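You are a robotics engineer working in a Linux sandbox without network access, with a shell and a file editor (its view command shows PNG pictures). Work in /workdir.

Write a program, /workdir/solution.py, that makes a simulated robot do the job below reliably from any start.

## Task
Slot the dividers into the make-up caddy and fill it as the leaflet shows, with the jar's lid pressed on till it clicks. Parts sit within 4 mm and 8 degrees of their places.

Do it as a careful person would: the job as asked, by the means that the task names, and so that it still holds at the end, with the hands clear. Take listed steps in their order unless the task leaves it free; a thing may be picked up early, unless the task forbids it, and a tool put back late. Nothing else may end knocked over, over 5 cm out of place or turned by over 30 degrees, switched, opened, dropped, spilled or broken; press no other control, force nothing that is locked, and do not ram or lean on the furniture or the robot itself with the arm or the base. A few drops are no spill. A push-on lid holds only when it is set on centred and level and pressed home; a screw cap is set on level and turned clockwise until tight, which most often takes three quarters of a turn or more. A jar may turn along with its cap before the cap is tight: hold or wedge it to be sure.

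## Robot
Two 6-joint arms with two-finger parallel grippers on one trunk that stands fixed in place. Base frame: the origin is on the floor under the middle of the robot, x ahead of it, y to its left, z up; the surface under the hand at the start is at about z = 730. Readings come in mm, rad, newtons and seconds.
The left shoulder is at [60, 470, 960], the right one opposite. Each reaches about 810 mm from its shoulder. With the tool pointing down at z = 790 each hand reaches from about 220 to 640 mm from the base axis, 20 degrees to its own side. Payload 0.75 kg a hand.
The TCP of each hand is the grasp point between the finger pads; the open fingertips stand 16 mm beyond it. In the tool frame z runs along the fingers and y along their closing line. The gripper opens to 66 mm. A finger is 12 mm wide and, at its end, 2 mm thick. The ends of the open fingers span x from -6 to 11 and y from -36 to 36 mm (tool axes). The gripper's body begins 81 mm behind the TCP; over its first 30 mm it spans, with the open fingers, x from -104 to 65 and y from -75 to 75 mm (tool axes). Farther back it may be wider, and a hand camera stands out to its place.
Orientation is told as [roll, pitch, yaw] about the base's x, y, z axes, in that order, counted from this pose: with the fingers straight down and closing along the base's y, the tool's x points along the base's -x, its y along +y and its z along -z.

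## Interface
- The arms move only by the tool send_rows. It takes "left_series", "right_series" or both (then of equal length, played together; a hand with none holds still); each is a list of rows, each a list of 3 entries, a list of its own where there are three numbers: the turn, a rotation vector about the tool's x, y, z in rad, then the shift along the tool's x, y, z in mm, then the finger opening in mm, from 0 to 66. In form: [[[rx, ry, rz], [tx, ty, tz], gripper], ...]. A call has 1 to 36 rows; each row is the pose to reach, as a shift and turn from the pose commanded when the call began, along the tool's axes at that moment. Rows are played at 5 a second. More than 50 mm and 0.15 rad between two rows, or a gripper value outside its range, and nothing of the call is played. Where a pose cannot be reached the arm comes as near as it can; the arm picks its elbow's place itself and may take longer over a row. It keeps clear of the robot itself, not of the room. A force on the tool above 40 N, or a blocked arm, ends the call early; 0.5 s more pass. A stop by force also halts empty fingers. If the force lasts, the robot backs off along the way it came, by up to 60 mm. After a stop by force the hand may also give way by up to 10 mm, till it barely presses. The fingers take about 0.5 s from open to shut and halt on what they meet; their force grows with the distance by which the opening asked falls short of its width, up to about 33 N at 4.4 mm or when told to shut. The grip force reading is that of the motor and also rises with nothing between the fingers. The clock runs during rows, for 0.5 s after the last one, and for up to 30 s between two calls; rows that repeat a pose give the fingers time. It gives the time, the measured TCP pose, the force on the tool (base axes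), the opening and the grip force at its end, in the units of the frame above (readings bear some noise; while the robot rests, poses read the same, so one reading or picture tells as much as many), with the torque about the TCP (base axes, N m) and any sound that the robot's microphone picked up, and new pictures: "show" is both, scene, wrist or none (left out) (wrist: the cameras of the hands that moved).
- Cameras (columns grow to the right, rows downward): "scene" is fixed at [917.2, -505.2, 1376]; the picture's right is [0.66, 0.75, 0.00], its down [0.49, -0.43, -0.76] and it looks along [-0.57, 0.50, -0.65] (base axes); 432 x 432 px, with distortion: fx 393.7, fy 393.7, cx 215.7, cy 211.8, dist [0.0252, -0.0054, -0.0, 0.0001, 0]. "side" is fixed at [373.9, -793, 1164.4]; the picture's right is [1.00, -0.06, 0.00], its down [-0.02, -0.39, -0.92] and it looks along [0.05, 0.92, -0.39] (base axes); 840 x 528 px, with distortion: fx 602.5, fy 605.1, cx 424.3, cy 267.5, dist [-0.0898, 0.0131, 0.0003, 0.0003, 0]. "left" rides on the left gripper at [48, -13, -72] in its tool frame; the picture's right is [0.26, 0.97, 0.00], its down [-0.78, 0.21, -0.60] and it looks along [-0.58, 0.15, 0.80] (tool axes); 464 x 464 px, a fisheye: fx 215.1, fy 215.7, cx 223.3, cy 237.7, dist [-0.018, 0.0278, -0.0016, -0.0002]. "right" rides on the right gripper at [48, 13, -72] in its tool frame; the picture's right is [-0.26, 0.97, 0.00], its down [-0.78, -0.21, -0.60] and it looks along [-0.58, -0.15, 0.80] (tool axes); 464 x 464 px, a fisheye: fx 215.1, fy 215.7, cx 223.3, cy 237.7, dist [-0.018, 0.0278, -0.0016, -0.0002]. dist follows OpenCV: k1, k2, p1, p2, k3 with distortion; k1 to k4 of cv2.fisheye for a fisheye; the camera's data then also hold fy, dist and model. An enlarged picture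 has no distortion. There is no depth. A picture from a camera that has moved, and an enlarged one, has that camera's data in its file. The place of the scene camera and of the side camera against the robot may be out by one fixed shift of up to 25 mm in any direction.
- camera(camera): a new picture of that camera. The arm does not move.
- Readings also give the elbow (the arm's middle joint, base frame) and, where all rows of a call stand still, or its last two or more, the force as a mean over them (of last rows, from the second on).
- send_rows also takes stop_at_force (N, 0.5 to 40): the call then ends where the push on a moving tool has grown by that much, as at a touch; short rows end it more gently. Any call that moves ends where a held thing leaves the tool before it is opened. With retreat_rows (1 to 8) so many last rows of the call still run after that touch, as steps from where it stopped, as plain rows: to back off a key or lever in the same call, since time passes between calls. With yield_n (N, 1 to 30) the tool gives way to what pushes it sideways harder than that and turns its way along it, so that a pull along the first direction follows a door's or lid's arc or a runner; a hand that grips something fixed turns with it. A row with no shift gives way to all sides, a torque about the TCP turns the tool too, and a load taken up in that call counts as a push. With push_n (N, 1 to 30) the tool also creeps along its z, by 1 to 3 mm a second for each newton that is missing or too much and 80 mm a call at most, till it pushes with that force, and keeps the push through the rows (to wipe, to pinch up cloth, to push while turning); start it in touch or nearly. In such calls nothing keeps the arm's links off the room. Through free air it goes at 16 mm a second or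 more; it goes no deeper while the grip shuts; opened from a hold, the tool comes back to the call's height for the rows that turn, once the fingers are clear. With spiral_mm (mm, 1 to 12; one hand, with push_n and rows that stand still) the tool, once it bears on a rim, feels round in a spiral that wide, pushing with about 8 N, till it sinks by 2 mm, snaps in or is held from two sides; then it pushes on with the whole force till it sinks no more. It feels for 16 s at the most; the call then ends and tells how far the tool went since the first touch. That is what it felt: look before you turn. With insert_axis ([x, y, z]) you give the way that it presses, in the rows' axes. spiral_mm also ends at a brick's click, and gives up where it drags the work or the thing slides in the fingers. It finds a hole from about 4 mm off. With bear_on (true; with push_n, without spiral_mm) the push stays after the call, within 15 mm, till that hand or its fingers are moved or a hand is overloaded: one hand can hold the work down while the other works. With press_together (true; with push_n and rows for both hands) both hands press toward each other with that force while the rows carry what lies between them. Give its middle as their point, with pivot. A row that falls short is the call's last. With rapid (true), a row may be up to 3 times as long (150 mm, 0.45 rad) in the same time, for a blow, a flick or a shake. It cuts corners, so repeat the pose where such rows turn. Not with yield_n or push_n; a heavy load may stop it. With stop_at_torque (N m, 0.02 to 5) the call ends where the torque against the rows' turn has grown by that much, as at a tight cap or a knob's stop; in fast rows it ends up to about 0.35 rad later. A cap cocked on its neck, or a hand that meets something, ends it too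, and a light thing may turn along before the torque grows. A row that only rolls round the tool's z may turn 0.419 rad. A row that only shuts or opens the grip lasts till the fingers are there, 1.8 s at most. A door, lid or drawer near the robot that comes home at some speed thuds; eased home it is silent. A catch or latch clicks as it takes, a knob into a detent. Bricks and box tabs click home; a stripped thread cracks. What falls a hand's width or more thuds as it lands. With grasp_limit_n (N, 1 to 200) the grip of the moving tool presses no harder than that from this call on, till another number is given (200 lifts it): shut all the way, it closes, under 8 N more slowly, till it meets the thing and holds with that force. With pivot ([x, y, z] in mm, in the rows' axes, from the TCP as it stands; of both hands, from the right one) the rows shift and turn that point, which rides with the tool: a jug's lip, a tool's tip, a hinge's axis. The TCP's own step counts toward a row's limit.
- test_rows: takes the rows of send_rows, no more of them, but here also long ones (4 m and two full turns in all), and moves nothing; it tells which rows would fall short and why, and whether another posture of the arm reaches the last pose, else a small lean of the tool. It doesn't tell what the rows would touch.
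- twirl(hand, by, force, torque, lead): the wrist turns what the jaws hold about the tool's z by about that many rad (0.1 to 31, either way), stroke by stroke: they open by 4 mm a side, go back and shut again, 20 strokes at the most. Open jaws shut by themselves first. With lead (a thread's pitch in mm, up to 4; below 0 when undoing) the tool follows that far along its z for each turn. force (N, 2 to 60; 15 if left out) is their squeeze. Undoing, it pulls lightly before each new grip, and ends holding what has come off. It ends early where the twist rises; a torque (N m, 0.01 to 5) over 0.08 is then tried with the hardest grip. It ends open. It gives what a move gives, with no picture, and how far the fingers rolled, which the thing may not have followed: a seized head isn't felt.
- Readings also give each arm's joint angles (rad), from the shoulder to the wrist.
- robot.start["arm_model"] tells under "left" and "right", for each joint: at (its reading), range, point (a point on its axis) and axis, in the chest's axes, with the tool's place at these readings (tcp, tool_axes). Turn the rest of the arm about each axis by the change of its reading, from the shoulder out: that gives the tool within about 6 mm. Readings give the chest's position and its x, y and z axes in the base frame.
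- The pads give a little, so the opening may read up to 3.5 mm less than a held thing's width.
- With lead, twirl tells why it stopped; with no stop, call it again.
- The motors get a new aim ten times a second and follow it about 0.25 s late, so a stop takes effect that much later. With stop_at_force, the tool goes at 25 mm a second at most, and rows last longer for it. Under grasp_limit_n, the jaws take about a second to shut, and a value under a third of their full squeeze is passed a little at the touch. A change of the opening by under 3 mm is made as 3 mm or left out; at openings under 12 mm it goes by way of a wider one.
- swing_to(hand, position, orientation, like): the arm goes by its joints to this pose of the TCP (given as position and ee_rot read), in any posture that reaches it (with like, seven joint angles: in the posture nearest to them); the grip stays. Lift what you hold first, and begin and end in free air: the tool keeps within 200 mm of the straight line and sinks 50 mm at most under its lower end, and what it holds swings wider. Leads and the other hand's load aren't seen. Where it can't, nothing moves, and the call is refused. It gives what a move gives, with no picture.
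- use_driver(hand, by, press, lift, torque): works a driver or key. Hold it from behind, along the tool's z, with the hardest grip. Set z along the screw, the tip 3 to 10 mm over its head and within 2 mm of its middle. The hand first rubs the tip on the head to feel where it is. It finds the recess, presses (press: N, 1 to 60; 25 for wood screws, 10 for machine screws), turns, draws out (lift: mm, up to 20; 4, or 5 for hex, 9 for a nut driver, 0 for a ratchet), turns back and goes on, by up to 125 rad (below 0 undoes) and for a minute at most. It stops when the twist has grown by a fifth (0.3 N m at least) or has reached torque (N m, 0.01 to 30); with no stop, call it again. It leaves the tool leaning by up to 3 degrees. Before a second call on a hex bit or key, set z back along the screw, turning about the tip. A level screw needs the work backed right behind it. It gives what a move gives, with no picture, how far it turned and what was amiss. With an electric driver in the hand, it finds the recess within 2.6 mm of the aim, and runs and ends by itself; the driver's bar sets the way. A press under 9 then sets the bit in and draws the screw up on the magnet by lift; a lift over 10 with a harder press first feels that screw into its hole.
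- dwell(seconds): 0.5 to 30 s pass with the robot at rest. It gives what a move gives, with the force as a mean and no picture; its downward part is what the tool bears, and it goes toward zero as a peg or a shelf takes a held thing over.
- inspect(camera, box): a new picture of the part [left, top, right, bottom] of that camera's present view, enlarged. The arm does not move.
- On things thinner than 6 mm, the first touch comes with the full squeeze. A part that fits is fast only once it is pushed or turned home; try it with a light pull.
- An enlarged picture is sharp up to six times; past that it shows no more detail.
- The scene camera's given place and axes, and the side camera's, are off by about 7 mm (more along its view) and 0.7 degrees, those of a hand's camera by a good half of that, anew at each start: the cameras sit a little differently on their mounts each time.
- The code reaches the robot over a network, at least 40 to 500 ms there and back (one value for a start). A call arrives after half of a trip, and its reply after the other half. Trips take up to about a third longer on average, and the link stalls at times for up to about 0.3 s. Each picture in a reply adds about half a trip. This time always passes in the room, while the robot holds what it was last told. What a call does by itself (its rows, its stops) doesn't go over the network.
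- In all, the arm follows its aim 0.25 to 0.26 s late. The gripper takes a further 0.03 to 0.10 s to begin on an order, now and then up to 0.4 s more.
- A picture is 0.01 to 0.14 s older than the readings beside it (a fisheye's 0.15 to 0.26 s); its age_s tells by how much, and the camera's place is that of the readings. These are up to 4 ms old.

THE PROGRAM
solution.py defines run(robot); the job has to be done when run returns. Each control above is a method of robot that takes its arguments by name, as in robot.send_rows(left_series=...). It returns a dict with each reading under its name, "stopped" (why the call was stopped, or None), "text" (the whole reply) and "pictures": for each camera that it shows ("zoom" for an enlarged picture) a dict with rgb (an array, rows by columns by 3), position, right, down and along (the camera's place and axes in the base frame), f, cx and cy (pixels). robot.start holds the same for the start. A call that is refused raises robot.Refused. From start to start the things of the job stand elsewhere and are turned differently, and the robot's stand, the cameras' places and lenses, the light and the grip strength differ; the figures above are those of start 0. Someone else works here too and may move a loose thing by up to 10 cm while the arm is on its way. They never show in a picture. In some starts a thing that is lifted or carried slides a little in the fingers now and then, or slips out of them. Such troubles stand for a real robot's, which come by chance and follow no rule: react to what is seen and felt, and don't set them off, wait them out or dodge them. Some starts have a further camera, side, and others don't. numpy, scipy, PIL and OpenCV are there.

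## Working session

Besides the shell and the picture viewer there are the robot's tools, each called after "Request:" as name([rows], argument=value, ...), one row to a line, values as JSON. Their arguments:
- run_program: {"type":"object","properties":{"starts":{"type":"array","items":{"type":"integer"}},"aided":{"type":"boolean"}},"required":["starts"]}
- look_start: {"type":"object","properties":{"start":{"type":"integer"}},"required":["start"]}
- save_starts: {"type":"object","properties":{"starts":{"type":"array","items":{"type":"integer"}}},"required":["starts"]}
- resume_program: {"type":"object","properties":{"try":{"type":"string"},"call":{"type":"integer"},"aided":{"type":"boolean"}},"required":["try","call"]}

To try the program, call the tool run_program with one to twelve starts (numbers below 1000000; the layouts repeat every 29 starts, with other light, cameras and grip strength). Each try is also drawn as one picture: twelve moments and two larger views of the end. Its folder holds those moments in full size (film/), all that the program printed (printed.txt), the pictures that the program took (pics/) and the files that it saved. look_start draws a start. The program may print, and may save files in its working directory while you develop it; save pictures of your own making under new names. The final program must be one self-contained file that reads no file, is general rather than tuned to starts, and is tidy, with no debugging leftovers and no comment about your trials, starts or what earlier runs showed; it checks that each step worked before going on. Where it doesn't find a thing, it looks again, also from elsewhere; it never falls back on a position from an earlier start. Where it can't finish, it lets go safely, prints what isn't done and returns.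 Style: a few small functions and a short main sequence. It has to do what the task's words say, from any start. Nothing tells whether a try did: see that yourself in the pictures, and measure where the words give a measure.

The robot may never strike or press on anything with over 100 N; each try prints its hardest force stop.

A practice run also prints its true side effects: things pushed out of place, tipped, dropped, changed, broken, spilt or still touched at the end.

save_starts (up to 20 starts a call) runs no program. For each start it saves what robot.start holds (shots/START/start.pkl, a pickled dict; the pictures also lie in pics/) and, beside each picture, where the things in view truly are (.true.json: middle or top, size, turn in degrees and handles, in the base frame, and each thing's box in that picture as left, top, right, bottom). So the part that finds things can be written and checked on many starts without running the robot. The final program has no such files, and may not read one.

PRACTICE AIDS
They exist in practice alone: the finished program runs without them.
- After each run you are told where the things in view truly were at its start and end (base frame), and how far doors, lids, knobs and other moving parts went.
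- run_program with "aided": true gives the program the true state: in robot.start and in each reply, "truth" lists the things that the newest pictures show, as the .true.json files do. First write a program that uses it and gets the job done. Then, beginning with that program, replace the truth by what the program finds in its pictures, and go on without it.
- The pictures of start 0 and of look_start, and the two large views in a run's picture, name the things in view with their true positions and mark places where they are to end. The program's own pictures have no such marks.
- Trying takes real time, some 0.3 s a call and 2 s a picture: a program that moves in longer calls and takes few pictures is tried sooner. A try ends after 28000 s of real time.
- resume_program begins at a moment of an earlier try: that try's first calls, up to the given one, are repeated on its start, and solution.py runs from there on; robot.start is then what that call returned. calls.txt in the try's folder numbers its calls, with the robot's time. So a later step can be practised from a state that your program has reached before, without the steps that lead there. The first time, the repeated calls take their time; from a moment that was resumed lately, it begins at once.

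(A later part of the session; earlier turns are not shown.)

```bash
cd /workdir; sed -n 420,850p solution.py
```

```text
            for solid in thing.solids:
                local, tangents = solid.outline(local_eye, step)
                pieces.append((local, apply(thing.pose, local), tangents @ thing.pose[:3, :3].T,
                               np.full(len(local), index), np.full(len(local), id(solid))))
        local, points, tangents, owner, solid = (np.concatenate(part) for part in zip(*pieces))
        pixels = view.project(points)
        across = unit(view.project(points + 0.2 * tangents) - pixels)[:, ::-1] * (1, -1)
        keep = np.flatnonzero(view.shows(pixels))
        probes = pixels[keep] + np.array([0, -0.8, 0.8])[:, None, None] * across[keep]
        depth, colour, which = view.expect(things + others, probes)
        colour, which = colour.reshape(3, -1, 3), which.reshape(3, -1)
        change = (colour[2] - colour[1]) @ TONES.T
        seen = ((depth[:len(keep)] > norm(points[keep] - eye, axis=1) - 1) & (norm(change, axis=1) > 32)
                & (which[1:] == solid[keep]).any(0))
        keep = keep[seen]
        self.view, self.local, self.owner = view, local[keep], owner[keep]
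        self.pixels, self.across = pixels[keep], across[keep]
        self.grain = 0.3 * view.focal[0] / norm(points[keep] - eye, axis=1)
        mirrors = [id(solid) for thing in things for solid in thing.solids if solid.colour == SILVER]
        changes = (colour[2, seen] - np.multiply.outer(SHADOWS, colour[1, seen])) @ TONES.T
        self.find_peaks(unit(changes), np.isin(solid[keep], mirrors), reach)

    def find_peaks(self, expected, mirrored, reach):
        """Finds, across each edge, the colour steps of the expected kind; on bare metal, of any kind."""
        steps = np.arange(-reach - 2, reach + 2.1, 0.5)
        self.places, self.strength = np.zeros((2, len(mirrored), len(steps) - 6))
        if not len(mirrored):
            return
        spots = self.pixels[:, None] + steps[:, None] * self.across[:, None]
        along, image = self.across[:, None, ::-1] * (1, -1), self.view.rgb.astype(np.float32)
        profile = sum(self.view.sample(image, spots + k * along) for k in (-1.2, 0, 1.2)) @ TONES.T / 3
        slope = (profile[:, 4:] + profile[:, 3:-1] - profile[:, 1:-3] - profile[:, :-4]) / 2
        size = norm(slope, axis=2)
        alike = np.where(mirrored[:, None], 0.7, np.einsum("nsc,knc->kns", unit(slope), expected).max(0)[:, 1:-1])
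        before, here, after = size[:, :-2], size[:, 1:-1], size[:, 2:]
        peak = (here > before) & (here >= after) & (here > 7) & (alike > 0.1) & self.view.shows(spots[:, 3:-3], 2)
        self.places = steps[3:-3] + 0.25 * peak * (after - before) / np.maximum(2 * here - before - after, 1e-6)
        self.strength = peak * (0.3 + 0.7 * alike) * here / (here + 25)

    def match(self, things, blur):
        """The edges' world points, how many pixels each is off its best peak, and that peak's weight."""
        poses = np.array([thing.pose for thing in things])[self.owner]
        points = np.einsum("nij,nj->ni", poses[:, :3, :3], self.local) + poses[:, :3, 3]
        misses = self.places - ((self.view.project(points) - self.pixels) * self.across).sum(1)[:, None]
        weights = self.strength * np.exp(-0.5 * (misses / np.hypot(blur, self.grain)[:, None]) ** 2)
        best = np.arange(len(points)), weights.argmax(1)
        return points, misses[best], weights[best]

    def equations(self, things, blur):
        """How each edge's miss changes with its thing's pose and with the camera's."""
        points, misses, weights = self.match(things, blur)
        moved = self.view.project(points[:, None] + 0.1 * np.eye(3)) - self.view.project(points)[:, None]
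        slope = 10 * np.einsum("nkc,nc->nk", moved, self.across)
        origins = np.array([thing.pose[:3, 3] for thing in things])[self.owner]
        by_thing = np.hstack([slope, np.cross(points - origins, slope)])
        by_camera = -np.hstack([slope, np.cross(points - self.view.pose[:3, 3], slope)])
        return by_thing, by_camera, misses, weights


def fit(views, things, others, blurs=(6, 2.5, 1.2)):
    """Moves cameras and things, within their covariances, till the edges agree with the pictures. Returns their matches."""
    bodies = things + views
    believed, size = [body.pose for body in bodies], 6 * len(bodies)
    prior = np.zeros((size, size))
    for i, body in enumerate(bodies):
        prior[6 * i:6 * i + 6, 6 * i:6 * i + 6] = inverse(body.cov)
    for blur in blurs:
        all_edges = [Edges(view, things, others, np.ceil(2.5 * blur)) for view in views]
        for shrink in (1, 0.85, 0.7, 0.6):
            info = prior.copy()
            pull = prior @ np.concatenate([offset(body.pose, at) for body, at in zip(bodies, believed)])
            for i, edges in enumerate(all_edges):
                by_thing, by_camera, misses, weights = edges.equations(things, blur * shrink)
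                rows = np.zeros((len(misses), len(bodies), 6))
                rows[np.arange(len(misses)), edges.owner], rows[:, len(things) + i] = by_thing, by_camera
                rows, weights = rows.reshape(-1, size), weights / np.hypot(blur * shrink, edges.grain) ** 2
                info += rows.T @ (rows * weights[:, None])
                pull += rows.T @ (weights * misses)
            for body, step in zip(bodies, np.linalg.solve(info, pull).reshape(-1, 6)):
                body.pose = nudged(body.pose, step)
    found = np.concatenate([edges.match(things, 0.9)[2] > 0.12 for edges in all_edges])
    owners = np.vstack([vector(edges.owner, len(things) + i) for i, edges in enumerate(all_edges)])
    own, cov = [found[(owners == i).any(1)] for i in range(len(bodies))], inverse(info)
    return {body: Match(own[i].sum() / (len(own[i]) + 1), len(own[i]), cov[6 * i:6 * i + 6, 6 * i:6 * i + 6])
            for i, body in enumerate(bodies)}


# ---------------------------------------------------------------- searching

BOARD_TOP = 740


def camera_pose(picture):
    axes = np.stack([picture["right"], picture["down"], picture["along"]], 1)
    return pose(Rotation.from_matrix(axes).as_matrix(), picture["position"])


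def find_board(pictures):
    """The rough pose of the work board: a purple rectangle with wood around it and a wooden tray on it."""
    cell, half = 5, 130
    xs, ys = np.meshgrid(*[cell * np.arange(-half, half + 1)] * 2)
    floor = np.stack([xs, ys, 0 * xs], -1)
    votes = np.zeros(xs.shape, np.float32)
    centre = shift(450, 0, BOARD_TOP)
    for picture in pictures:
        view = View(picture, camera_pose(picture), None)
        pixels = view.project(apply(centre, floor))
        red, green, blue = view.sample(view.rgb, pixels).transpose(2, 0, 1) + 1.0
        purple = (8 * np.log(red * blue / green ** 2) - 0.4).clip(-0.8, 1)
        votes += purple * (view.shows(pixels) & (green > 70))
    pattern = sum(weight * ((np.abs(xs) <= width) & (np.abs(ys - y) <= depth))
                  for weight, width, depth, y in ((-1, 400, 200, 0), (2, 360, 160, 0), (-1.5, 120, 76, 45)))
    options = []
    for heading in np.arange(-140, -39):
        rotation = cv2.getRotationMatrix2D((half, half), float(heading), 1)
        cover = cv2.filter2D(cv2.warpAffine(votes, rotation, votes.shape), -1, pattern, borderType=cv2.BORDER_CONSTANT)
        options.append((cover.max(), centre @ turn(z=heading * DEG) @ shift(*floor.reshape(-1, 3)[cover.argmax()])))
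    return max(options, key=lambda option: option[0])[1]


def tint(colours):
    """Colours in a space where shading matters little."""
    red, green, blue = np.moveaxis(np.float32(colours), -1, 0)
    total = red + green + blue + 75
    return 2 * np.stack([np.arcsinh(13 * (red + blue - 2 * green) / total), np.arcsinh(7 * (red - blue) / total),
                         np.log(total)])


def likeness(seen, expected):
    purple, warm, light = seen - tint(expected)
    return -np.log1p((purple ** 2 + warm ** 2 + (np.abs(light) - 0.4).clip(0) ** 2).clip(max=9))


class Evidence:
    """A view set against what the known things alone would show."""

    def __init__(self, view, known):
        self.view, self.columns = view, len(view.rgb) // 2
        self.pixels = vector(*np.meshgrid(*[2 * np.arange(self.columns)] * 2)).reshape(-1, 2)
        self.depth, expected, which = view.expect(known, self.pixels)
        self.depth[~view.shows(self.pixels)] = 0
        self.seen = tint(cv2.blur(view.rgb, (3, 3))[::2, ::2].reshape(-1, 3))
        plain = (self.depth > 0) & (expected.sum(1) > 400)
        if plain.any():
            self.seen -= np.median(self.seen[:, plain] - tint(expected[plain]), 1)[:, None]
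        printed = np.isin(which, [id(solid) for thing in known if thing.name == "leaflet" for solid in thing.solids])
        self.usual = np.maximum(likeness(self.seen, expected), np.select([printed, self.depth == np.inf], [-0.6, -1], -9))

    def explain(self, thing):
        depth, expected, _ = self.view.expect([thing], self.pixels)
        front = (depth < self.depth + 1) & (depth < np.inf)
        self.depth[front], self.usual[front] = depth[front], likeness(self.seen[:, front], expected[front]).clip(-0.5)

    def index(self, points):
        """The pixel of each point, and whether the point would be in sight."""
        column, row = np.moveaxis((self.view.project(points) / 2 + 0.5).astype(int).clip(0, self.columns - 1), -1, 0)
        index = row * self.columns + column
        return index, self.depth[index] + 3 > norm(points - self.view.pose[:3, 3], axis=-1)


def support(evidence, thing, poses, count=120, rivals=False):
    """For each pose, how much better the thing would explain the colours. Of rivals, a larger image counts more."""
    points, normals, colours = thing.skin[:, :count]
    points, normals = apply(poses, points), apply(pose(poses[..., :3, :3]), normals)
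    gain = weight = 0
    for one in evidence:
        index, visible = one.index(points)
        lines = (one.view.pose[:3, 3] - points) / 350
        shown = visible * np.einsum("...i,...i", normals, lines).clip(0) / (np.einsum("...i,...i", lines, lines) ** 1.5 + 0.1)
        gain += (shown * (likeness(one.seen[:, index], one.view.shaded(colours, normals)) - one.usual[index])).mean(-1)
        weight += shown.mean(-1)
    return gain / (0.15 + (np.mean(weight) if rivals else weight))


def odd_places(evidence, thing):
    """The places on the table where the views show most that is unexplained."""
    grid = vector(*np.meshgrid(np.arange(-560, 561, 8), np.arange(-196, 451, 8), (3, thing.middle[2]))).reshape(-1, 2, 3)
    odd = seen = 0
    for one in evidence:
        index, visible = one.index(grid)
        odd, seen = odd + visible * one.usual[index].clip(-1.2), seen + visible
    return grid[np.argsort((odd / (seen + 0.7)).min(1))[:int(600 + 5 * thing.radius)], 0]


def suspects(evidence, thing, ground):
    """Rough poses, upright, tilted and lying, in which a thing suits the colours at odd places; the likeliest first."""
    places, found = odd_places(evidence, thing), []
    stances = [(0, 3, thing.middle[2]), (np.pi / 2, 12, thing.high[1])]
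    for lean, count, height in stances[:1 if thing.name in ("leaflet", "tray") else 2]:
        headings = (np.arange(count)[:, None] + DICE.random(len(places))) * 2 * np.pi / count
        middles = (shift(*places.T) @ turn(z=headings) @ turn(x=lean)).reshape(-1, 4, 4)
        poses = middles @ shift(*-thing.middle)
        poses = shift(z=0.4 * height - heights(apply(poses, thing.core), ground).min(1)) @ poses
        scores = support(evidence, thing, poses, 24) + 0.15 * (lean == 0)
        for _ in range(6):
            best = scores.argmax()
            found += [(scores[best] - 0.1 * (lean == 0), poses[best], 0.2)] + [(scores[best], poses[best], 0)] * (lean == 0)
            scores -= np.interp(norm((middles - middles[best])[:, :3, 3], axis=1), (25, 26, 90), (9, 0.2, 0))
    return [entry[1:] for entry in sorted(found, key=lambda entry: -entry[0])]


def improve(evidence, thing, wobble, ground):
    """Shakes a resting thing's pose till it explains the colours best."""
    poses = np.array([thing.pose @ shift(*thing.middle)] * 6)
    sizes = np.array([thing.radius / 5, thing.radius / 5, 0, wobble, wobble, 0.4])
    for scale in 0.75 ** np.arange(6):
        poses = nudged(np.repeat(poses, 12, 0), DICE.normal(0, scale, (72, 6)) * sizes)
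        resting = dropped(thing, poses @ shift(*-thing.middle), ground)
        scores = support(evidence, thing, resting, 80 + int(thing.radius), True) - apply(resting, thing.middle)[:, 2] / 80
        poses = poses[np.argsort(-scores)[:6]]
    thing.pose = dropped(thing, poses[0] @ shift(*-thing.middle), ground)


def tilt(at):
    return np.arccos(np.clip(at[2, 2], -1, 1))


def upright(at):
    return pose(at=at[:3, 3]) @ turn(z=np.arctan2(at[1, 0], at[0, 0]))


def settled(thing, ground):
    """The pose near its own in which a thing's middle rests lowest."""
    grid, at = np.mgrid[-12:13:2, -12:13:2].reshape(2, -1), thing.pose
    for steps, toll in ((vector(*grid / 2, 0, 0, 0, 0), 0.3), (vector(0, 0, 0, *grid * DEG, 0), 0.025)):
        poses = dropped(thing, nudged(at, steps), ground)
        at = poses[(apply(poses, thing.middle)[:, 2] + toll * norm(grid, axis=0)).argmin()]
    return at


def lookalikes(thing):
    """The other poses, a quarter or half turn off, for which a lying thing could be mistaken."""
    x_up = max(thing.pose @ spins(thing.name), key=lambda at: at[2, 0])
    return x_up @ shift(*thing.middle) @ turn(*np.array([[0, 1, 2, 3], [1, 0, 0, 0]]) * np.pi / 2) @ shift(*-thing.middle)


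def agreement(views, thing, known, blurs):
    """Fits a thing to its edges, and leaves the views as they are."""
    views = [copy.copy(view) for view in views]
    for view in views:
        view.cov = view.cov + spread(0.5, 0.05)
    return fit(views, [thing], known, blurs)[thing]


def refine(views, thing, known):
    """Fits a resting thing, as it is and once it has settled. Returns how well its edges bear that out."""
    slack, blurs, options = thing.radius / 8, np.geomspace(3 + thing.radius / 20, 1.2, 4), []
    if tilt(thing.pose) > 0.01:
        thing.cov = spread(slack, 8)
        match, rest = agreement(views, thing, known, blurs), settled(thing, known)
        unrest = min(norm(apply(rest - thing.pose, thing.feelers), axis=1).max(), 8)
        options.append((match.worth - 0.02 - 0.01 * unrest, thing.pose))
        thing.pose, thing.cov = rest, spread((slack, slack, 0.3), (1, 1, 8))
    if tilt(thing.pose) < 5 * DEG:
        thing.pose, thing.cov = dropped(thing, upright(thing.pose), known), spread((slack, slack, 0.05), (0.05, 0.05, 8))
    options.append((agreement(views, thing, known, blurs).worth, thing.pose))
    worth, thing.pose = max(options, key=lambda option: option[0])
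    return worth


def plausible(thing, known):
    """Whether a thing can rest like that: outside the others, and aslant only on uneven ground."""
    nearby = shift(x=[0, 25, -25, 0, 0], y=[0, 0, 0, 25, -25]) @ thing.pose
    rises = dropped(thing, nearby, known)[:, 2, 3] - thing.pose[2, 3]
    propped = np.ptp(rises) > 3 or abs(np.sin(2 * tilt(thing.pose))) < 0.2
    outside = clearance(apply(thing.pose, thing.feelers), known) > -6 and clearance(apply(thing.pose, thing.core), known) > -1
    return propped and outside and tilt(thing.pose) < 2 and rises[0] > -7


def find(evidence, thing, known, tries):
    """The pose where a thing's colours and edges are seen best, and how good that is."""
    best, merit = None, 0
    for at, wobble in suspects(evidence, thing, known)[:tries]:
        twin = thing.moved(at)
        nearest = sorted(evidence, key=lambda one: norm(one.view.pose[:3, 3] - at[:3, 3])
                         - 500 * one.index(twin.centre())[1])[:4 + int(thing.radius / 35)]
        improve(nearest, twin, wobble, known)
        ambiguous = np.ptp(thing.high - thing.low) < 8 or thing.name == "short divider"
        twins = [twin, *map(twin.moved, lookalikes(twin))] if ambiguous and tilt(twin.pose) > 1 else [twin]
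        shares = {twin: refine([one.view for one in nearest], twin, known) for twin in twins}
        twin, share = max(shares.items(), key=lambda option: option[1] - 0.06 * tilt(option[0].pose))
        colours = support(evidence, twin, twin.pose)
        if share + 0.15 * colours > merit and colours > -0.1 and plausible(twin, known):
            best, merit = twin.pose, share + 0.15 * colours
            if share > (0.85 if tilt(best) else 0.72):
                break
    return best, merit


def search(views, things, known):
    """Looks for things anywhere on the table, and settles the clear cases first. Returns those that it found."""
    evidence, found = [Evidence(view, known) for view in views], []
    for (need, tries), thing in itertools.product(((0.85, 6), (0.7, 14)), things):
        at, merit = (None, 0) if thing in found else find(evidence, thing, known + found, tries)
        if merit > need or merit > 0.76 and tilt(at) == 0:
            thing.pose = max(at @ spins(thing.name), key=lambda spun: spun[0, 0])
            found.append(thing)
            for one in evidence:
                one.explain(thing)
    return found


def check(views, thing, at, known):
    """How well the views show a thing at a pose."""
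    return agreement(views, thing.moved(at, spread(0.5, 0.5)), known, (2, 1.2))


# ---------------------------------------------------------------- the arms

UPPER_ARM, FOREARM, HAND = (59.55, 0, 300), 300, 199.7
LOWEST, HIGHEST = np.array([-2.6, -1.5, 0.6, -1.9, 0.08, -2.8]), np.array([2.6, 1.215, 2.75, 1.9, 2.05, 2.8])
FRICTION = np.array([2.8, 9, 10, 4.5, 5.3, 3]) / 1e3
DRAG, GIVE = np.array([[0, 21, 0, 0, 0, 0], [0, 4.3, 3.4, 9.5, 8.7, 0]]) / 1e6
FIRST_DOUBT = block_diag(spread((25, 25, 4), (0.5, 0.5, 3)), np.eye(6) * (2 * DEG) ** 2, spread(1.5, 0.4))
RUN_UP = 0.004
FAST, BRISK, SLOW = 42, 14, 6


class Trouble(Exception):
    """A step did not go as planned."""


def forward(joints):
    """The tool's pose as seen from the shoulder."""
    waist, shoulder, elbow, twist, wrist, roll = np.moveaxis(joints, -1, 0)
    return (turn(z=waist) @ turn(y=shoulder) @ shift(*UPPER_ARM) @ turn(y=elbow) @ turn(z=twist)
            @ shift(z=FOREARM) @ turn(y=wrist) @ turn(z=roll) @ shift(z=HAND))


def backward(tool):
    """The joint angles for a tool pose; where that is out of reach, the arm stays a little bent."""
    x, y, z = np.moveaxis(apply(tool, -HAND * UP), -1, 0)
    upper, kink = norm(UPPER_ARM), np.arctan2(UPPER_ARM[0], UPPER_ARM[2])
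    bend = np.arccos(np.clip((x * x + y * y + z * z - upper ** 2 - FOREARM ** 2) / (2 * upper * FOREARM), -1, 0.94))
    slope = np.arctan2(np.hypot(x, y), z) - np.arctan2(FOREARM * np.sin(bend), upper + FOREARM * np.cos(bend))
    rest = turn(y=-slope - bend) @ turn(z=-np.arctan2(y, x)) @ tool
    return vector(np.arctan2(y, x), slope - kink, bend + kink, np.arctan2(rest[..., 1, 2], rest[..., 0, 2]),
                  np.arccos(rest[..., 2, 2].clip(-1, 1)), np.arctan2(rest[..., 2, 1], -rest[..., 2, 0]))


def lead(joints, trend, push=0):
    """How far the commands must lead the joints, against friction and weight, and to push down with a force."""
    levels = forward(joints + 1e-4 * np.eye(7, 6))[:, 2, 3]
    levers = (levels[:6] - levels[6]) / 1e-4
    return GIVE * (5.7 - push) * levers + trend * (FRICTION + DRAG * np.abs(levers))


def between(start, end, step=15):
    """Poses along the straight way from one pose to another."""
    change = offset(start, end)
    count = int(max(norm(change[:3]), 100 * norm(change[3:])) / step) + 1
    return nudged(start, np.outer(np.arange(1, count + 1) / count, change))


class Arm:
    """One arm in the board's frame, with what the pictures have taught about its errors."""

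    def __init__(self, robot, name, base):
        self.robot, self.name, self.side = robot, name, 1 if name == "left" else -1
        self.base, self.shoulder = base, shift(60, 470 * self.side, 960)
        self.errors, self.doubt = np.zeros(18), FIRST_DOUBT
        self.load, self.grip, self.hold, self.opening, self.exit = None, None, pose(), 66, UP
        self.read(robot.start)
        self.aim, self.trend = self.joints, np.zeros(6)
        self.command = self.joints + lead(self.joints, 0) * 0.75
        self.mount = inverse(self.shoulder @ forward(self.joints)) @ camera_pose(robot.start["pictures"][name])
        self.mount[:3, 3] = 48, -13 * self.side, -73.6

    @property
    def outward(self):
        return self.base[:3, 1] * self.side

    def read(self, reply):
        rot = Rotation.from_euler("xyz", reply[self.name + "_ee_rot"]).as_matrix() * (-1, 1, -1)
        self.joints = backward(inverse(self.shoulder) @ pose(rot, reply[self.name + "_position"]))
        self.width, self.force = reply[self.name + "_opening"], reply[self.name + "_force"]
        if self.load and self.load.name == "jar lid" and ("snap" in reply["text"] or "click" in reply["text"]):
            self.load.clicked = True

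    def ends(self, errors):
        """The true pose of the shoulder, and the true tool as seen from the nominal one."""
        return nudged(self.base @ self.shoulder, errors[..., :6]), nudged(pose(), errors[..., 12:])

    def tool(self, joints=None, change=0):
        errors = self.errors + change
        shoulder, tip = self.ends(errors)
        return shoulder @ forward((self.joints if joints is None else joints) + errors[..., 6:12]) @ tip

    def solve(self, tool):
        shoulder, tip = self.ends(self.errors)
        return backward(inverse(shoulder) @ tool @ inverse(tip)) - self.errors[6:12]

    def sensitivity(self, joints):
        """The camera's pose, and how that changes with the arm's errors."""
        cameras = self.tool(joints, 1e-5 * np.eye(19, 18)) @ self.mount
        return cameras[-1], np.array([offset(cameras[-1], camera) for camera in cameras[:-1]]).T / 1e-5

    def view(self, picture, joints, light=(0, 0, 0)):
        camera, slopes = self.sensitivity(joints)
        jaws = Thing("jaws", fingers(self.width) + palm(self.width, self.side)[:2], inverse(self.mount))
        load = [self.load.moved(jaws.pose @ self.hold)] if self.load else []
        return View(picture, camera, slopes @ self.doubt @ slopes.T, [jaws] + load, light)

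    def learn(self, view, cov, joints):
        """Updates the arm's errors from a camera pose that was fitted to a picture."""
        camera, slopes = self.sensitivity(joints)
        gain = self.doubt @ slopes.T @ inverse(slopes @ self.doubt @ slopes.T)
        unseen = np.eye(18) - gain @ slopes
        self.errors = self.errors + gain @ offset(camera, view.pose)
        self.doubt = unseen @ self.doubt @ unseen.T + gain @ cov @ gain.T

    def forget(self, travel):
        """Lets the doubt grow with the joints' travel."""
        drift = block_diag(spread(0.3, 0.01), np.eye(6) * (0.03 * DEG) ** 2, spread(0.5, 0.12))
        self.doubt = self.doubt + drift * min(0.1 + 2 * travel, 1)

    def find_mount(self, pictures):
        """Finds the camera's place on the gripper from pictures of the open fingers."""
        tips = Thing("fingers", fingers(66)).moved(DOWN, spread(1e-3, 1e-3))
        rest = Thing("knuckles and backdrop", palm(66, self.side)[:2] + [Drum(900, 50, 900, 60, WHITE)], DOWN)
        blend = {**pictures[0], "rgb": np.mean([picture["rgb"] for picture in pictures], 0).astype(np.uint8)}
        views = [View(blend, DOWN @ shift(*guess) @ self.mount, spread(5, 0.25))
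                 for guess in itertools.product((0, -7, 7), repeat=3)]
        self.mount = DOWN @ max(views, key=lambda view: fit([view], [tips], [rest], (8, 4, 2, 1.2))[view].share).pose

    def send(self, commands):
        steps = [offset(pose(), step) for step in inverse(forward(self.command)) @ forward(commands)]
        rows = [[step[3:].tolist(), step[:3].tolist(), float(self.opening)] for step in steps]
        try:
            reply = self.robot.send_rows(**{self.name + "_series": rows})
        except self.robot.Refused as refusal:
```

```bash
cd /workdir; sed -n 850,1280p solution.py
```

```text
        except self.robot.Refused as refusal:
            raise Trouble(refusal)
        self.command = commands[-1]
        self.read(reply)
        if reply["stopped"]:
            self.command = self.aim = self.joints
            raise Trouble(reply["stopped"])

    def follow(self, path, pace):
        """Goes through joint positions, easing in and out, at up to pace mm a row."""
        commands, costs, self.trend = [self.command], [0], np.zeros(6)
        self.forget(norm(path[-1] - self.aim))
        for joints in path:
            change = offset(forward(self.aim), forward(joints))
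            self.trend = (self.trend * (self.trend * (joints - self.aim) > 0) + (joints - self.aim) / RUN_UP).clip(-1, 1)
            commands += [at + lead(at, self.trend) for at in (self.aim, joints)]
            costs += [30 * norm(commands[-2] - commands[-3]), max(norm(change[:3]), 330 * norm(change[3:])) / pace]
            self.aim = joints
        clock = np.cumsum(np.array(costs) + 1e-6)
        ticks = clock[-1] * (1 - np.cos(np.linspace(0, np.pi, int(clock[-1] * np.pi / 2) + 3)[1:])) / 2
        rows = vector(*[np.interp(ticks, clock, angles) for angles in np.transpose(commands)])
        for first in range(0, len(rows), 36):
            self.send(rows[first:first + 36])

    def line(self, target, pace):
        self.follow(self.solve(between(self.tool(self.aim), target)), pace)

    def settle(self, gain=1.0):
        """Notes how far the free arm has come to rest off its aim, so that the next move makes up for it."""
        self.command = self.command + gain * (self.joints - self.aim)

    def approach(self, target, out, play):
        """Comes to a pose against a direction, and again till the readings are within play of it."""
        goal, probe = self.solve(target), self.hold[:3, 3] if self.load else np.zeros(3)
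        for attempt in range(4):
            *way, before = self.solve(between(self.tool(self.aim), shift(*8 * out) @ target))
            self.follow([*way, before - RUN_UP * np.sign(goal - before), goal], BRISK)
            self.settle(1 / (1.3 + attempt / 2))
            miss = apply(self.tool(), probe) - apply(target, probe)
            if norm(miss - 0.6 * out * (miss @ out)) < play:
                return

    def push(self, force):
        self.send(np.linspace(self.command, self.aim + lead(self.aim, self.trend, force), 4)[1:])

    def set_jaws(self, opening):
        self.opening = opening
        self.send(np.array([self.command] * 3))

    def grips(self, excess=3):
        return -4.5 < self.width - self.grip.width < excess and self.width > 2

    def snap(self):
        """A picture, taken once the arm has come to rest."""
        time.sleep(0.3)
        return self.robot.camera(camera=self.name)["pictures"][self.name]

    def zoom(self, points):
        """An enlarged picture of some points."""
        view = self.view(self.robot.start["pictures"][self.name], self.joints)
        pixels = view.project(points)
        half = np.clip(np.ptp(pixels, axis=0).max() / 2 + 20, 40, 130)
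        middle = ((pixels.min(0) + pixels.max(0)) / 2).clip(half + 20, len(view.rgb) - half - 20)
        frame = np.r_[middle - half, middle + half].astype(int).tolist()
        return self.robot.inspect(camera=self.name, box=frame)["pictures"]["zoom"]

    def over(self, point):
        """The joint angles that hold the tool straight down at a point, or as near to it as the arm reaches."""
        x, y, _ = point - apply(self.base, self.shoulder[:3, 3])
        return self.solve(shift(*point) @ turn(z=(np.arctan2(y, x) + np.pi / 2) / 2) @ DOWN)

    def body(self):
        wrist = inverse(turn(y=self.joints[4]) @ turn(z=self.joints[5]) @ shift(z=HAND))
        forearm = Block(apply(wrist, [*itertools.product((-24, 24), (-28, 28), (-FOREARM, 20))]), BLACK)
        return Thing("hand", fingers(self.width) + palm(self.width, self.side) + [forearm], self.tool())


# ---------------------------------------------------------------- planning

HARD = 9
PADS = np.array([3, 0, 10])
LEANS = np.arange(-138, 139, 6) * DEG
SWIVELS = np.arange(-18, 19, 6) * DEG
Grip = namedtuple("Grip", "x z width opening edgewise", defaults=[False])

GRIPS = {
    "short divider": [Grip(x, 22, 5, 20) for x in (-16, 16, -44, 44)] + [Grip(x, 18, 36, 48, True) for x in (-25, 25)],
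    "handle divider": [Grip(x, z, 6, 24) for x, z in ((0, 87), (-38, 82), (38, 82))]
    + [Grip(x, 89, 14, 26, True) for x in (-20, 20)],
    "cotton pad jar": [Grip(0, z, 54, 66) for z in (44, 14)],
    "toner bottle": [Grip(0, 106, 26, 42), Grip(0, 72, 54, 66), Grip(0, 35, 54, 66)],
    "brush stand": [Grip(0, z, 56, 66) for z in (45, 14)] + [Grip(-3, 47, 56, 66)],
    "jar lid": [Grip(0, 22, 18, 34), Grip(0, 9, 56, 66)],
    "closed jar": [Grip(0, 74.5, 18, 34), Grip(0, 30, 54, 66)],
    "blusher brush": [Grip(0, z, 12, 40) for z in (68, 90, 58, 46, 20)],
    "cold cream jar": [Grip(0, z, 55, 66) for z in (46, 14)],
    "cologne bottle": [Grip(0, 70, 26, 40), Grip(0, 35, 52, 66), Grip(0, 16, 52, 66)],
    "lipstick holder": [Grip(0, z, 58, 66) for z in (44, 14)],
    "gold lipstick": [Grip(0, z, 20, 30) for z in (53, 59, 35, 16)],
}


@cache
def hand_feelers(width, opening, side):
    """Points on the open hand, and on its fingers when shut to a width."""
    return np.vstack([Thing("hand", [solid]).feelers for solid in fingers(width) + fingers(opening) + palm(opening, side)])


@cache
def hand_slab(reach):
    """The hand's side view, drawn out to both sides."""
    return Thing("hand", [plate(solid.corners[:, ::2], (-reach, reach), BLACK) for solid in fingers(0)[1:] + palm(0, 1)[1:]])


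@cache
def grasps(name):
    """All grips and leans in which the hand fits round a part, with the tool's pose on the part."""
    found = []
    for grip in GRIPS[name]:
        face = turn(x=np.pi / 2) @ shift(z=2) if grip.edgewise else pose()
        tools = shift(grip.x, 0, grip.z) @ face @ turn(y=np.pi - LEANS) @ shift(*-PADS)
        gaps = clearance(apply(tools, hand_feelers(grip.width + 4, grip.opening, 1)), [Thing(name, SHAPES[name])])
        found += [(grip, lean, tool) for lean, tool, gap in zip(LEANS, tools, gaps) if gap > 0.5]
    grips, leans, tools = zip(*found)
    return grips, np.array(leans), np.array(tools)


def swivelled(tools, angle):
    """Tool poses, turned about the vertical through the pads."""
    return nudged(tools @ shift(*PADS), vector(0, 0, 0, 0, 0, angle)) @ shift(*-PADS)


def crowding(gap):
    return np.where(gap > -0.7, 3 / np.maximum(gap, 0.5) + 12 * (0.5 - gap).clip(0), np.inf)


def strain(arm, tools):
    """How near tool poses are to full stretch and to the joints' limits; inf beyond them."""
    joints = arm.solve(tools)
    room = np.minimum(joints - LOWEST, HIGHEST - joints).min(-1)
    _, _, elbow, twist, wrist, roll = np.moveaxis(joints, -1, 0)
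    costs = 0.15 / (np.abs(room) + 0.06) + 0.1 * (twist ** 2 + roll ** 2) + 0.6 / elbow ** 4 + 0.06 / wrist ** 2
    return np.where(room > 0, costs, np.inf)


def effort(arm, tools, grip, out, obstacles):
    """How awkward it is to come to tool poses against a direction; inf where it cannot be done."""
    ways = shift(*np.outer(out, (0, 30, 90)))[:, None] @ tools
    costs = strain(arm, ways).max(0)
    costs[(tools[:, :3, 2] @ out > -0.15) | (np.abs(tools[:, :3, 1] @ out) > 0.55)] = np.inf
    sound = costs < np.inf
    if sound.any() and obstacles:
        points = apply(ways[:2, sound], hand_feelers(grip.width, grip.opening, arm.side))
        costs[sound] += crowding(clearance(points, obstacles).min(0))
    return costs


def passing(grip, giver, takers):
    """How awkward it is for two hands to hold a part at once. They shut the same way, unless the giver holds it edgewise."""
    takers, hand = inverse(giver) @ takers, hand_slab(76 if grip.edgewise else 9)
    points = apply(takers, np.unique(hand.feelers * (1, grip.edgewise, 1), axis=0))
    costs = 3 + 4 * crowding(clearance(points, [hand]) - 7) + 5 * (-0.5 - takers[..., 2, 2]).clip(0)
    return np.where(grip.edgewise | (np.abs(takers[..., 1, 1]) > 0.98), costs, np.inf)


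@cache
def handovers(name):
    grips, _, tools = grasps(name)
    return np.array([passing(grip, tool, turn(z=[0, np.pi])[:, None] @ tools).min(0) for grip, tool in zip(grips, tools)])


def free_spots(part, obstacles):
    """Poses on the mat where a part can be stood for a while."""
    poses = shift(*np.mgrid[-320:321:20, -120:121:20].reshape(2, -1))
    standing = [thing for thing in obstacles if thing.name not in ("table", "board")]
    room = clearance(apply(poses, np.outer((8, 25, 60), UP)), standing, 70.0) - part.high[0]
    room -= norm(poses[:, :2, 3] - (0, -100), axis=1) / 10
    spots = []
    while len(spots) < 4 and room.max() > 0 and part.name in STABLE:
        spots.append(poses[room.argmax()])
        room[norm(poses[:, :2, 3] - spots[-1][:2, 3], axis=1) < 70] = 0
    return [spot @ turn(z=angle * DEG) for spot in spots for angle in ((0, 30, 60) if "holder" in part.name else (0,))]


def meeting(arms, tools):
    """How awkward it is for both hands, in these poses on a part, to meet in the air, and the part's best pose for it."""
    poses = arms[0].base @ shift(460, 0, BOARD_TOP + 270) @ pose(Rotation.random(6000, DICE).as_matrix())
    poses = poses @ shift(*-tools[0][:3, 3])
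    costs = 0
    for arm, tool in zip(arms, tools):
        pointing = (inverse(arm.base) @ poses @ tool)[:, :3, 2]
        costs += effort(arm, poses @ tool, None, arm.outward, []) + pointing @ (0, 3 * arm.side, 1)
    return max(costs.min(), 0), poses[costs.argmin()]


class Step(namedtuple("Step", "part base seat stops play force", defaults=((0,), 3, 3))):
    """A part's seat on a base; the heights above it of the rim and of further checks; the play; the push home."""

    def goal(self, height=0):
        return shift(z=height) @ self.base.pose @ self.seat


class Route:
    """The easiest way for a step's part: straight to its seat, or changing grip on the mat or in the air."""

    def __init__(self, arms, step, obstacles):
        self.arms, self.step, self.part, self.obstacles = arms, step, step.part, obstacles
        self.grips, leans, self.tools = grasps(self.part.name)
        self.spins, self.spots = spins(self.part.name), None
        unhandy = ((leans - 25 * DEG) / (45 * DEG)) ** 2 + [
            0.2 * GRIPS[self.part.name].index(grip) + (grip.x / 25) ** 2 for grip in self.grips]
        unhandy += DICE.uniform(0, self.part.setbacks, len(leans))
        self.to_go = {arm: self.efforts(arm, step.goal()).min(1) + unhandy for arm in arms}

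    def efforts(self, arm, at, out=UP, extra=(), swivel=0):
        """The effort of holding the part at a pose, by grasp and spin."""
        costs = []
        for grip in dict.fromkeys(self.grips):
            tools = swivelled(at @ self.spins @ self.tools[[one is grip for one in self.grips], None], swivel)
            costs.append(effort(arm, tools.reshape(-1, 4, 4), grip, out, [*self.obstacles, *extra]))
        return np.concatenate(costs).reshape(-1, len(self.spins))

    def add_detours(self):
        poses = free_spots(self.part, self.obstacles)
        tables = [{arm: self.efforts(arm, at).min(1) for arm in self.arms} for at in poses]
        for arm, other in [self.arms, self.arms[::-1]] * 3:
            onward = [3 + min((table[taker] + self.to_go[taker]).min() for taker in self.arms) for table in tables]
            by_air = (handovers(self.part.name) + self.to_go[other]).min(1)
            self.to_go[arm] = np.min([self.to_go[arm], by_air] + [table[arm] + rest for table, rest in zip(tables, onward)], 0)
        self.spots = list(zip(poses, onward))

    def choose(self, offers):
        """The cheapest offer. Detours are weighed only if the straight way is hard."""
        best = min(offers(), key=lambda offer: offer[0])
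        if self.spots is None and best[0] > 6:
            self.add_detours()
            return self.choose(offers)
        return best

    def grasp(self, giver=None):
        """The cost, arm, grip, tool pose on the part and way out for taking it, from a giver if there is one.

        Beside a lying part the fingertips may just touch the ground, and a slim one may be taken askew.
        """
        at, lying = self.part.pose, tilt(self.part.pose) > 1 and not giver
        swivels = SWIVELS if lying and self.part.high[0] < 15 else [0]

        def offers():
            for arm, swivel in itertools.product([arm for arm in self.arms if arm is not giver], swivels):
                out, extra = (arm.outward, [giver.body()]) if giver else (UP, [])
                costs = self.efforts(arm, shift(z=3 * lying) @ at, out, extra, swivel) + self.to_go[arm][:, None]
                costs += passing(giver.grip, inverse(giver.hold), self.spins @ self.tools[:, None]) if giver else 0
                index, spin = np.unravel_index(costs.argmin(), costs.shape)
                tool = swivelled(at @ self.spins[spin] @ self.tools[index], swivel)
                yield costs.min() + 30 * swivel ** 2, arm, self.grips[index], inverse(at) @ tool, out
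        return self.choose(offers)

    def next_stop(self, arm, other, toll):
        """The cost, kind and pose of the next stop for the part in an arm's hand. A detour costs a toll."""
        held = inverse(arm.hold)

        def offers():
            for at, onward in [(self.step.goal(), 0)] + [(at, rest + toll) for at, rest in self.spots or ()]:
                costs = effort(arm, at @ self.spins @ held, arm.grip, UP, self.obstacles)
                yield costs.min() + onward, "spot" if onward else "goal", at @ self.spins[costs.argmin()]
            if self.spots is not None:
                heading = 0 if arm.grip.edgewise else np.arctan2(-held[0, 1], held[1, 1])
                takers = np.vstack(turn(z=[heading, heading + np.pi])[:, None] @ self.tools)
                costs = passing(arm.grip, held, takers) + np.tile(self.to_go[other], 2)
                for index in np.argsort(costs)[:32:4]:
                    cost, at = meeting((arm, other), (held, takers[index]))
                    yield costs[index] + cost + toll, "air", at
        return self.choose(offers)


def rehearse(things, steps):
    """Twins of things, standing as they will after some steps."""
    scene = {thing: thing.moved(thing.pose) for thing in things}
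    for step in steps:
        scene[step.part].pose = scene[step.base].pose @ step.seat
    return scene


def difficulty(arms, things, steps):
    """The cost of the last of some steps, once the others are done."""
    scene, last = rehearse(things, steps[:-1]), steps[-1]
    return Route(arms, last._replace(part=scene.pop(last.part), base=scene[last.base]), [*scene.values()]).grasp()[0]


def clearing(arms, things, board, steps):
    """Steps that first stand aside the parts that would be hard to get at, or in the way, when their turn comes."""
    asides = []
    for count, step in enumerate(steps, 1):
        cost = difficulty(arms, things, asides + steps[:count])
        near = sorted((later.part for later in steps[count:]), key=lambda part: norm(part.centre() - step.part.centre()))
        for part in [step.part, *near[:2], step.part]:
            if cost < HARD or any(aside.part is part for aside in asides):
                continue
            for spot in free_spots(part, [*rehearse(things, asides).values()])[:1]:
                trial = asides + [Step(part, board, spot)]
                first, then = difficulty(arms, things, trial), difficulty(arms, things, trial + steps[:count])
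                if first < np.inf and first + then <= cost:
                    asides, cost = trial, then
    return asides


# ---------------------------------------------------------------- the work bench

LOOKOUTS = np.array([(300, -50, 270), (330, 130, 240), (120, 120, 240), (100, -50, 240)])
WIDE = (14, 8, 4, 2, 1.2)
SLIDES = list(itertools.product((0, 10, -10, 22, -22, 36, -36), (0, 6, 12, -6, 18)))
RACKED = [("short divider", shift(-218) @ turn(z=np.pi / 2)), ("short divider", shift(-268) @ turn(z=np.pi / 2)),
          ("handle divider", shift(-318) @ turn(z=np.pi / 2)), ("blusher brush", shift(325, 115))]
LOOSE = ["toner bottle", "brush stand", "jar lid", "lipstick holder", "cotton pad jar", "cold cream jar",
         "cologne bottle"] + ["gold lipstick"] * 4


def leaflet_steps(tray, parts):
    first, second, handle, brush, toner, stand, lid, holder, jar, cream, cologne, *lipsticks = parts

    def groove(part, side):
        return Step(part, tray, shift(38 * side, 0, 6) @ turn(z=np.pi / 2), (26, 20, 10), 0.7, 12)

    def cell(part, column, row):
        return Step(part, tray, shift(76 * column, 35.5 * row, 6), (36, 28, 8), 1.2)

    return [groove(first, 1), groove(second, -1),
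            Step(handle, tray, shift(z=6), (36, 30, 20, 12), 0.7, 12),
            cell(toner, 0, 1), cell(jar, 1, 1), cell(stand, -1, 1),
            Step(lid, jar, shift(z=52.5), (6,), 0.7, 45), Step(brush, stand, shift(z=14), (42, 36, 18), 0.8),
            cell(holder, -1, -1), cell(cream, 1, -1), cell(cologne, 0, -1)] + [
        Step(lipstick, holder, shift(x, y, 26), (26, 20, 10), 0.6, 6) for lipstick, (x, y) in zip(lipsticks, WELLS)]


def misfit(part, goal):
    """How far a part is from a pose: the largest shift of its lower corners, at the best of its spins."""
    corners = part.bounds.clip(max=(999, 999, 50))
    if len(spins(part.name)) > 4:
        corners = corners * UP
    return norm(apply(part.pose, corners) - apply(goal @ spins(part.name), corners), axis=2).max(1).min()


def leeway(thing):
    """How far a resting thing may lie from where it was last seen."""
    if tilt(thing.pose) > 4 * DEG:
        return spread((1.5, 1.5, 0.5), 1.5)
    size = {"board": 0.01, "socket": 0.01, "tray": 0.6}.get(thing.name, 1.5)
    return spread((size, size, 0.01), (0.01, 0.01, size / 2))


class Bench:
    """Both arms and all that stands on the table, in the board's frame."""

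    def __init__(self, robot):
        self.pictures, self.light = robot.start["pictures"], np.zeros(3)
        base = inverse(find_board(self.pictures.values()))
        self.arms = [Arm(robot, name, base) for name in ("left", "right")]
        self.scenery = [Thing(name, SHAPES[name]) for name in ("trunk", "leaflet", "table", "rack")]
        self.fixtures = [Thing(name, SHAPES[name]) for name in ("board", "tray", "socket")]
        (self.trunk, leaflet, self.table, _), (self.board, self.tray, _) = self.scenery, self.fixtures
        self.trunk.pose, self.tray.pose = base, shift(y=45)
        self.lost = [leaflet] + [Thing(name, SHAPES[name]) for name in LOOSE]
        self.parts = [Thing(name, SHAPES[name], at) for name, at in RACKED] + self.lost[1:]
        self.steps = leaflet_steps(self.tray, self.parts)
        self.task, self.seated, self.haunts, self.close_ups = self.steps[0], {}, {}, []
        self.first_shots = [(arm, self.pictures[arm.name], arm.joints) for arm in self.arms]

    def calibrate(self, shots):
        """Finds the board, the cameras' mounts, the arms' errors, the robot's trunk and the light."""
        self.trunk.pose = inverse(find_board([*self.pictures.values()] + [picture for _, picture, _ in shots]))
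        for arm in self.arms:
            arm.base = self.trunk.pose
            arm.find_mount([picture for taker, picture, _ in shots if taker is arm])
        views = []
        for arm, picture, joints in shots:
            arm.doubt = arm.doubt + FIRST_DOUBT / 10
            views.append(self.register(arm, picture, joints, WIDE)[0])
        left, right = [arm.ends(arm.errors)[0][:2, 3] for arm in self.arms]
        self.trunk.pose = shift(*(left + right) / 2, -BOARD_TOP) @ turn(z=np.arctan2(*(right - left) * (1, -1))) @ shift(-60)
        self.trunk.cov = spread((8, 0.1, 0.1), (0.01, 0.01, 1), self.trunk.pose)
        fit(views, [self.trunk], [self.table, self.board], WIDE[1:])
        self.light = side_light(views, self.obstacles())

    def known(self, things):
        """Those of some things that rest at a known place."""
        return [thing for thing in things if thing not in self.lost + [arm.load for arm in self.arms]]

    def obstacles(self, but=None):
        return [thing for thing in self.known(self.scenery + self.fixtures + self.parts) if thing is not but]

    def other(self, arm):
        return self.arms[arm is self.arms[0]]

    def carrier(self):
        return next((arm for arm in self.arms if arm.load), None)

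    def place(self, step):
        """Where a step's part belongs in the tray, even if the part that it sits in is a little off."""
        return self.seated[step.base].goal() @ step.seat if step.base in self.seated else step.goal()

    def undone(self):
        """The steps whose part is not in its place. A part that bears others is judged, and slid, by way of them."""
        bases = [step.base for step in self.seated.values()]
        return [step for step in self.steps if self.seated.get(step.part) is not step or step.part in self.lost
                or step.part not in bases and misfit(step.part, self.place(step)) > 3.4]

    def close_jar(self, arm):
        """Makes one part, with one step, of the jar and the lid that has clicked onto it."""
        lid, jar, seat = self.task[:3]
        arm.load, arm.hold = Thing("closed jar", SHAPES["closed jar"], jar.pose), arm.hold @ inverse(seat)
        self.task, self.haunts[arm.load] = self.seated.pop(jar)._replace(part=arm.load), [jar.pose]
        self.parts = [arm.load if part is jar else part for part in self.parts if part is not lid]
        self.steps = [self.task if step.part is jar else step for step in self.steps if step.part is not lid]

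    def register(self, arm, picture, joints, blurs=(7, 3, 1.2)):
        """Fits a picture's camera and the resting things that it shows. Returns the view and each thing's match.

        Where they fit badly, it tries again with the camera and the tray somewhat elsewhere.
        """
        other, things, options = self.other(arm), self.known(self.fixtures + self.parts), []
        cover = self.known(self.scenery) + [other.body()] + ([other.load.moved(other.tool() @ other.hold)] if other.load else [])
        for attempt in range(5):
            view, shove = arm.view(picture, joints, self.light), shift(*DICE.normal(0, 5, 2) * (attempt > 1))
            view.pose = nudged(view.pose, DICE.multivariate_normal(np.zeros(6), view.cov, check_valid="ignore") * (attempt > 1))
            twins = [thing.moved(shove @ thing.pose if thing in (self.tray, *self.seated) else thing.pose, leeway(thing))
                     for thing in things]
            matches = dict(zip(things + [arm], fit([view], twins, cover, WIDE if attempt else blurs).values()))
            options.append((matches[arm].share - 0.02 * bool(attempt), view, twins, matches))
            if matches[arm].share < 0.57:
                arm.forget(1)
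            elif matches[self.tray].share > 0.65 or matches[self.tray].count < 80:
```

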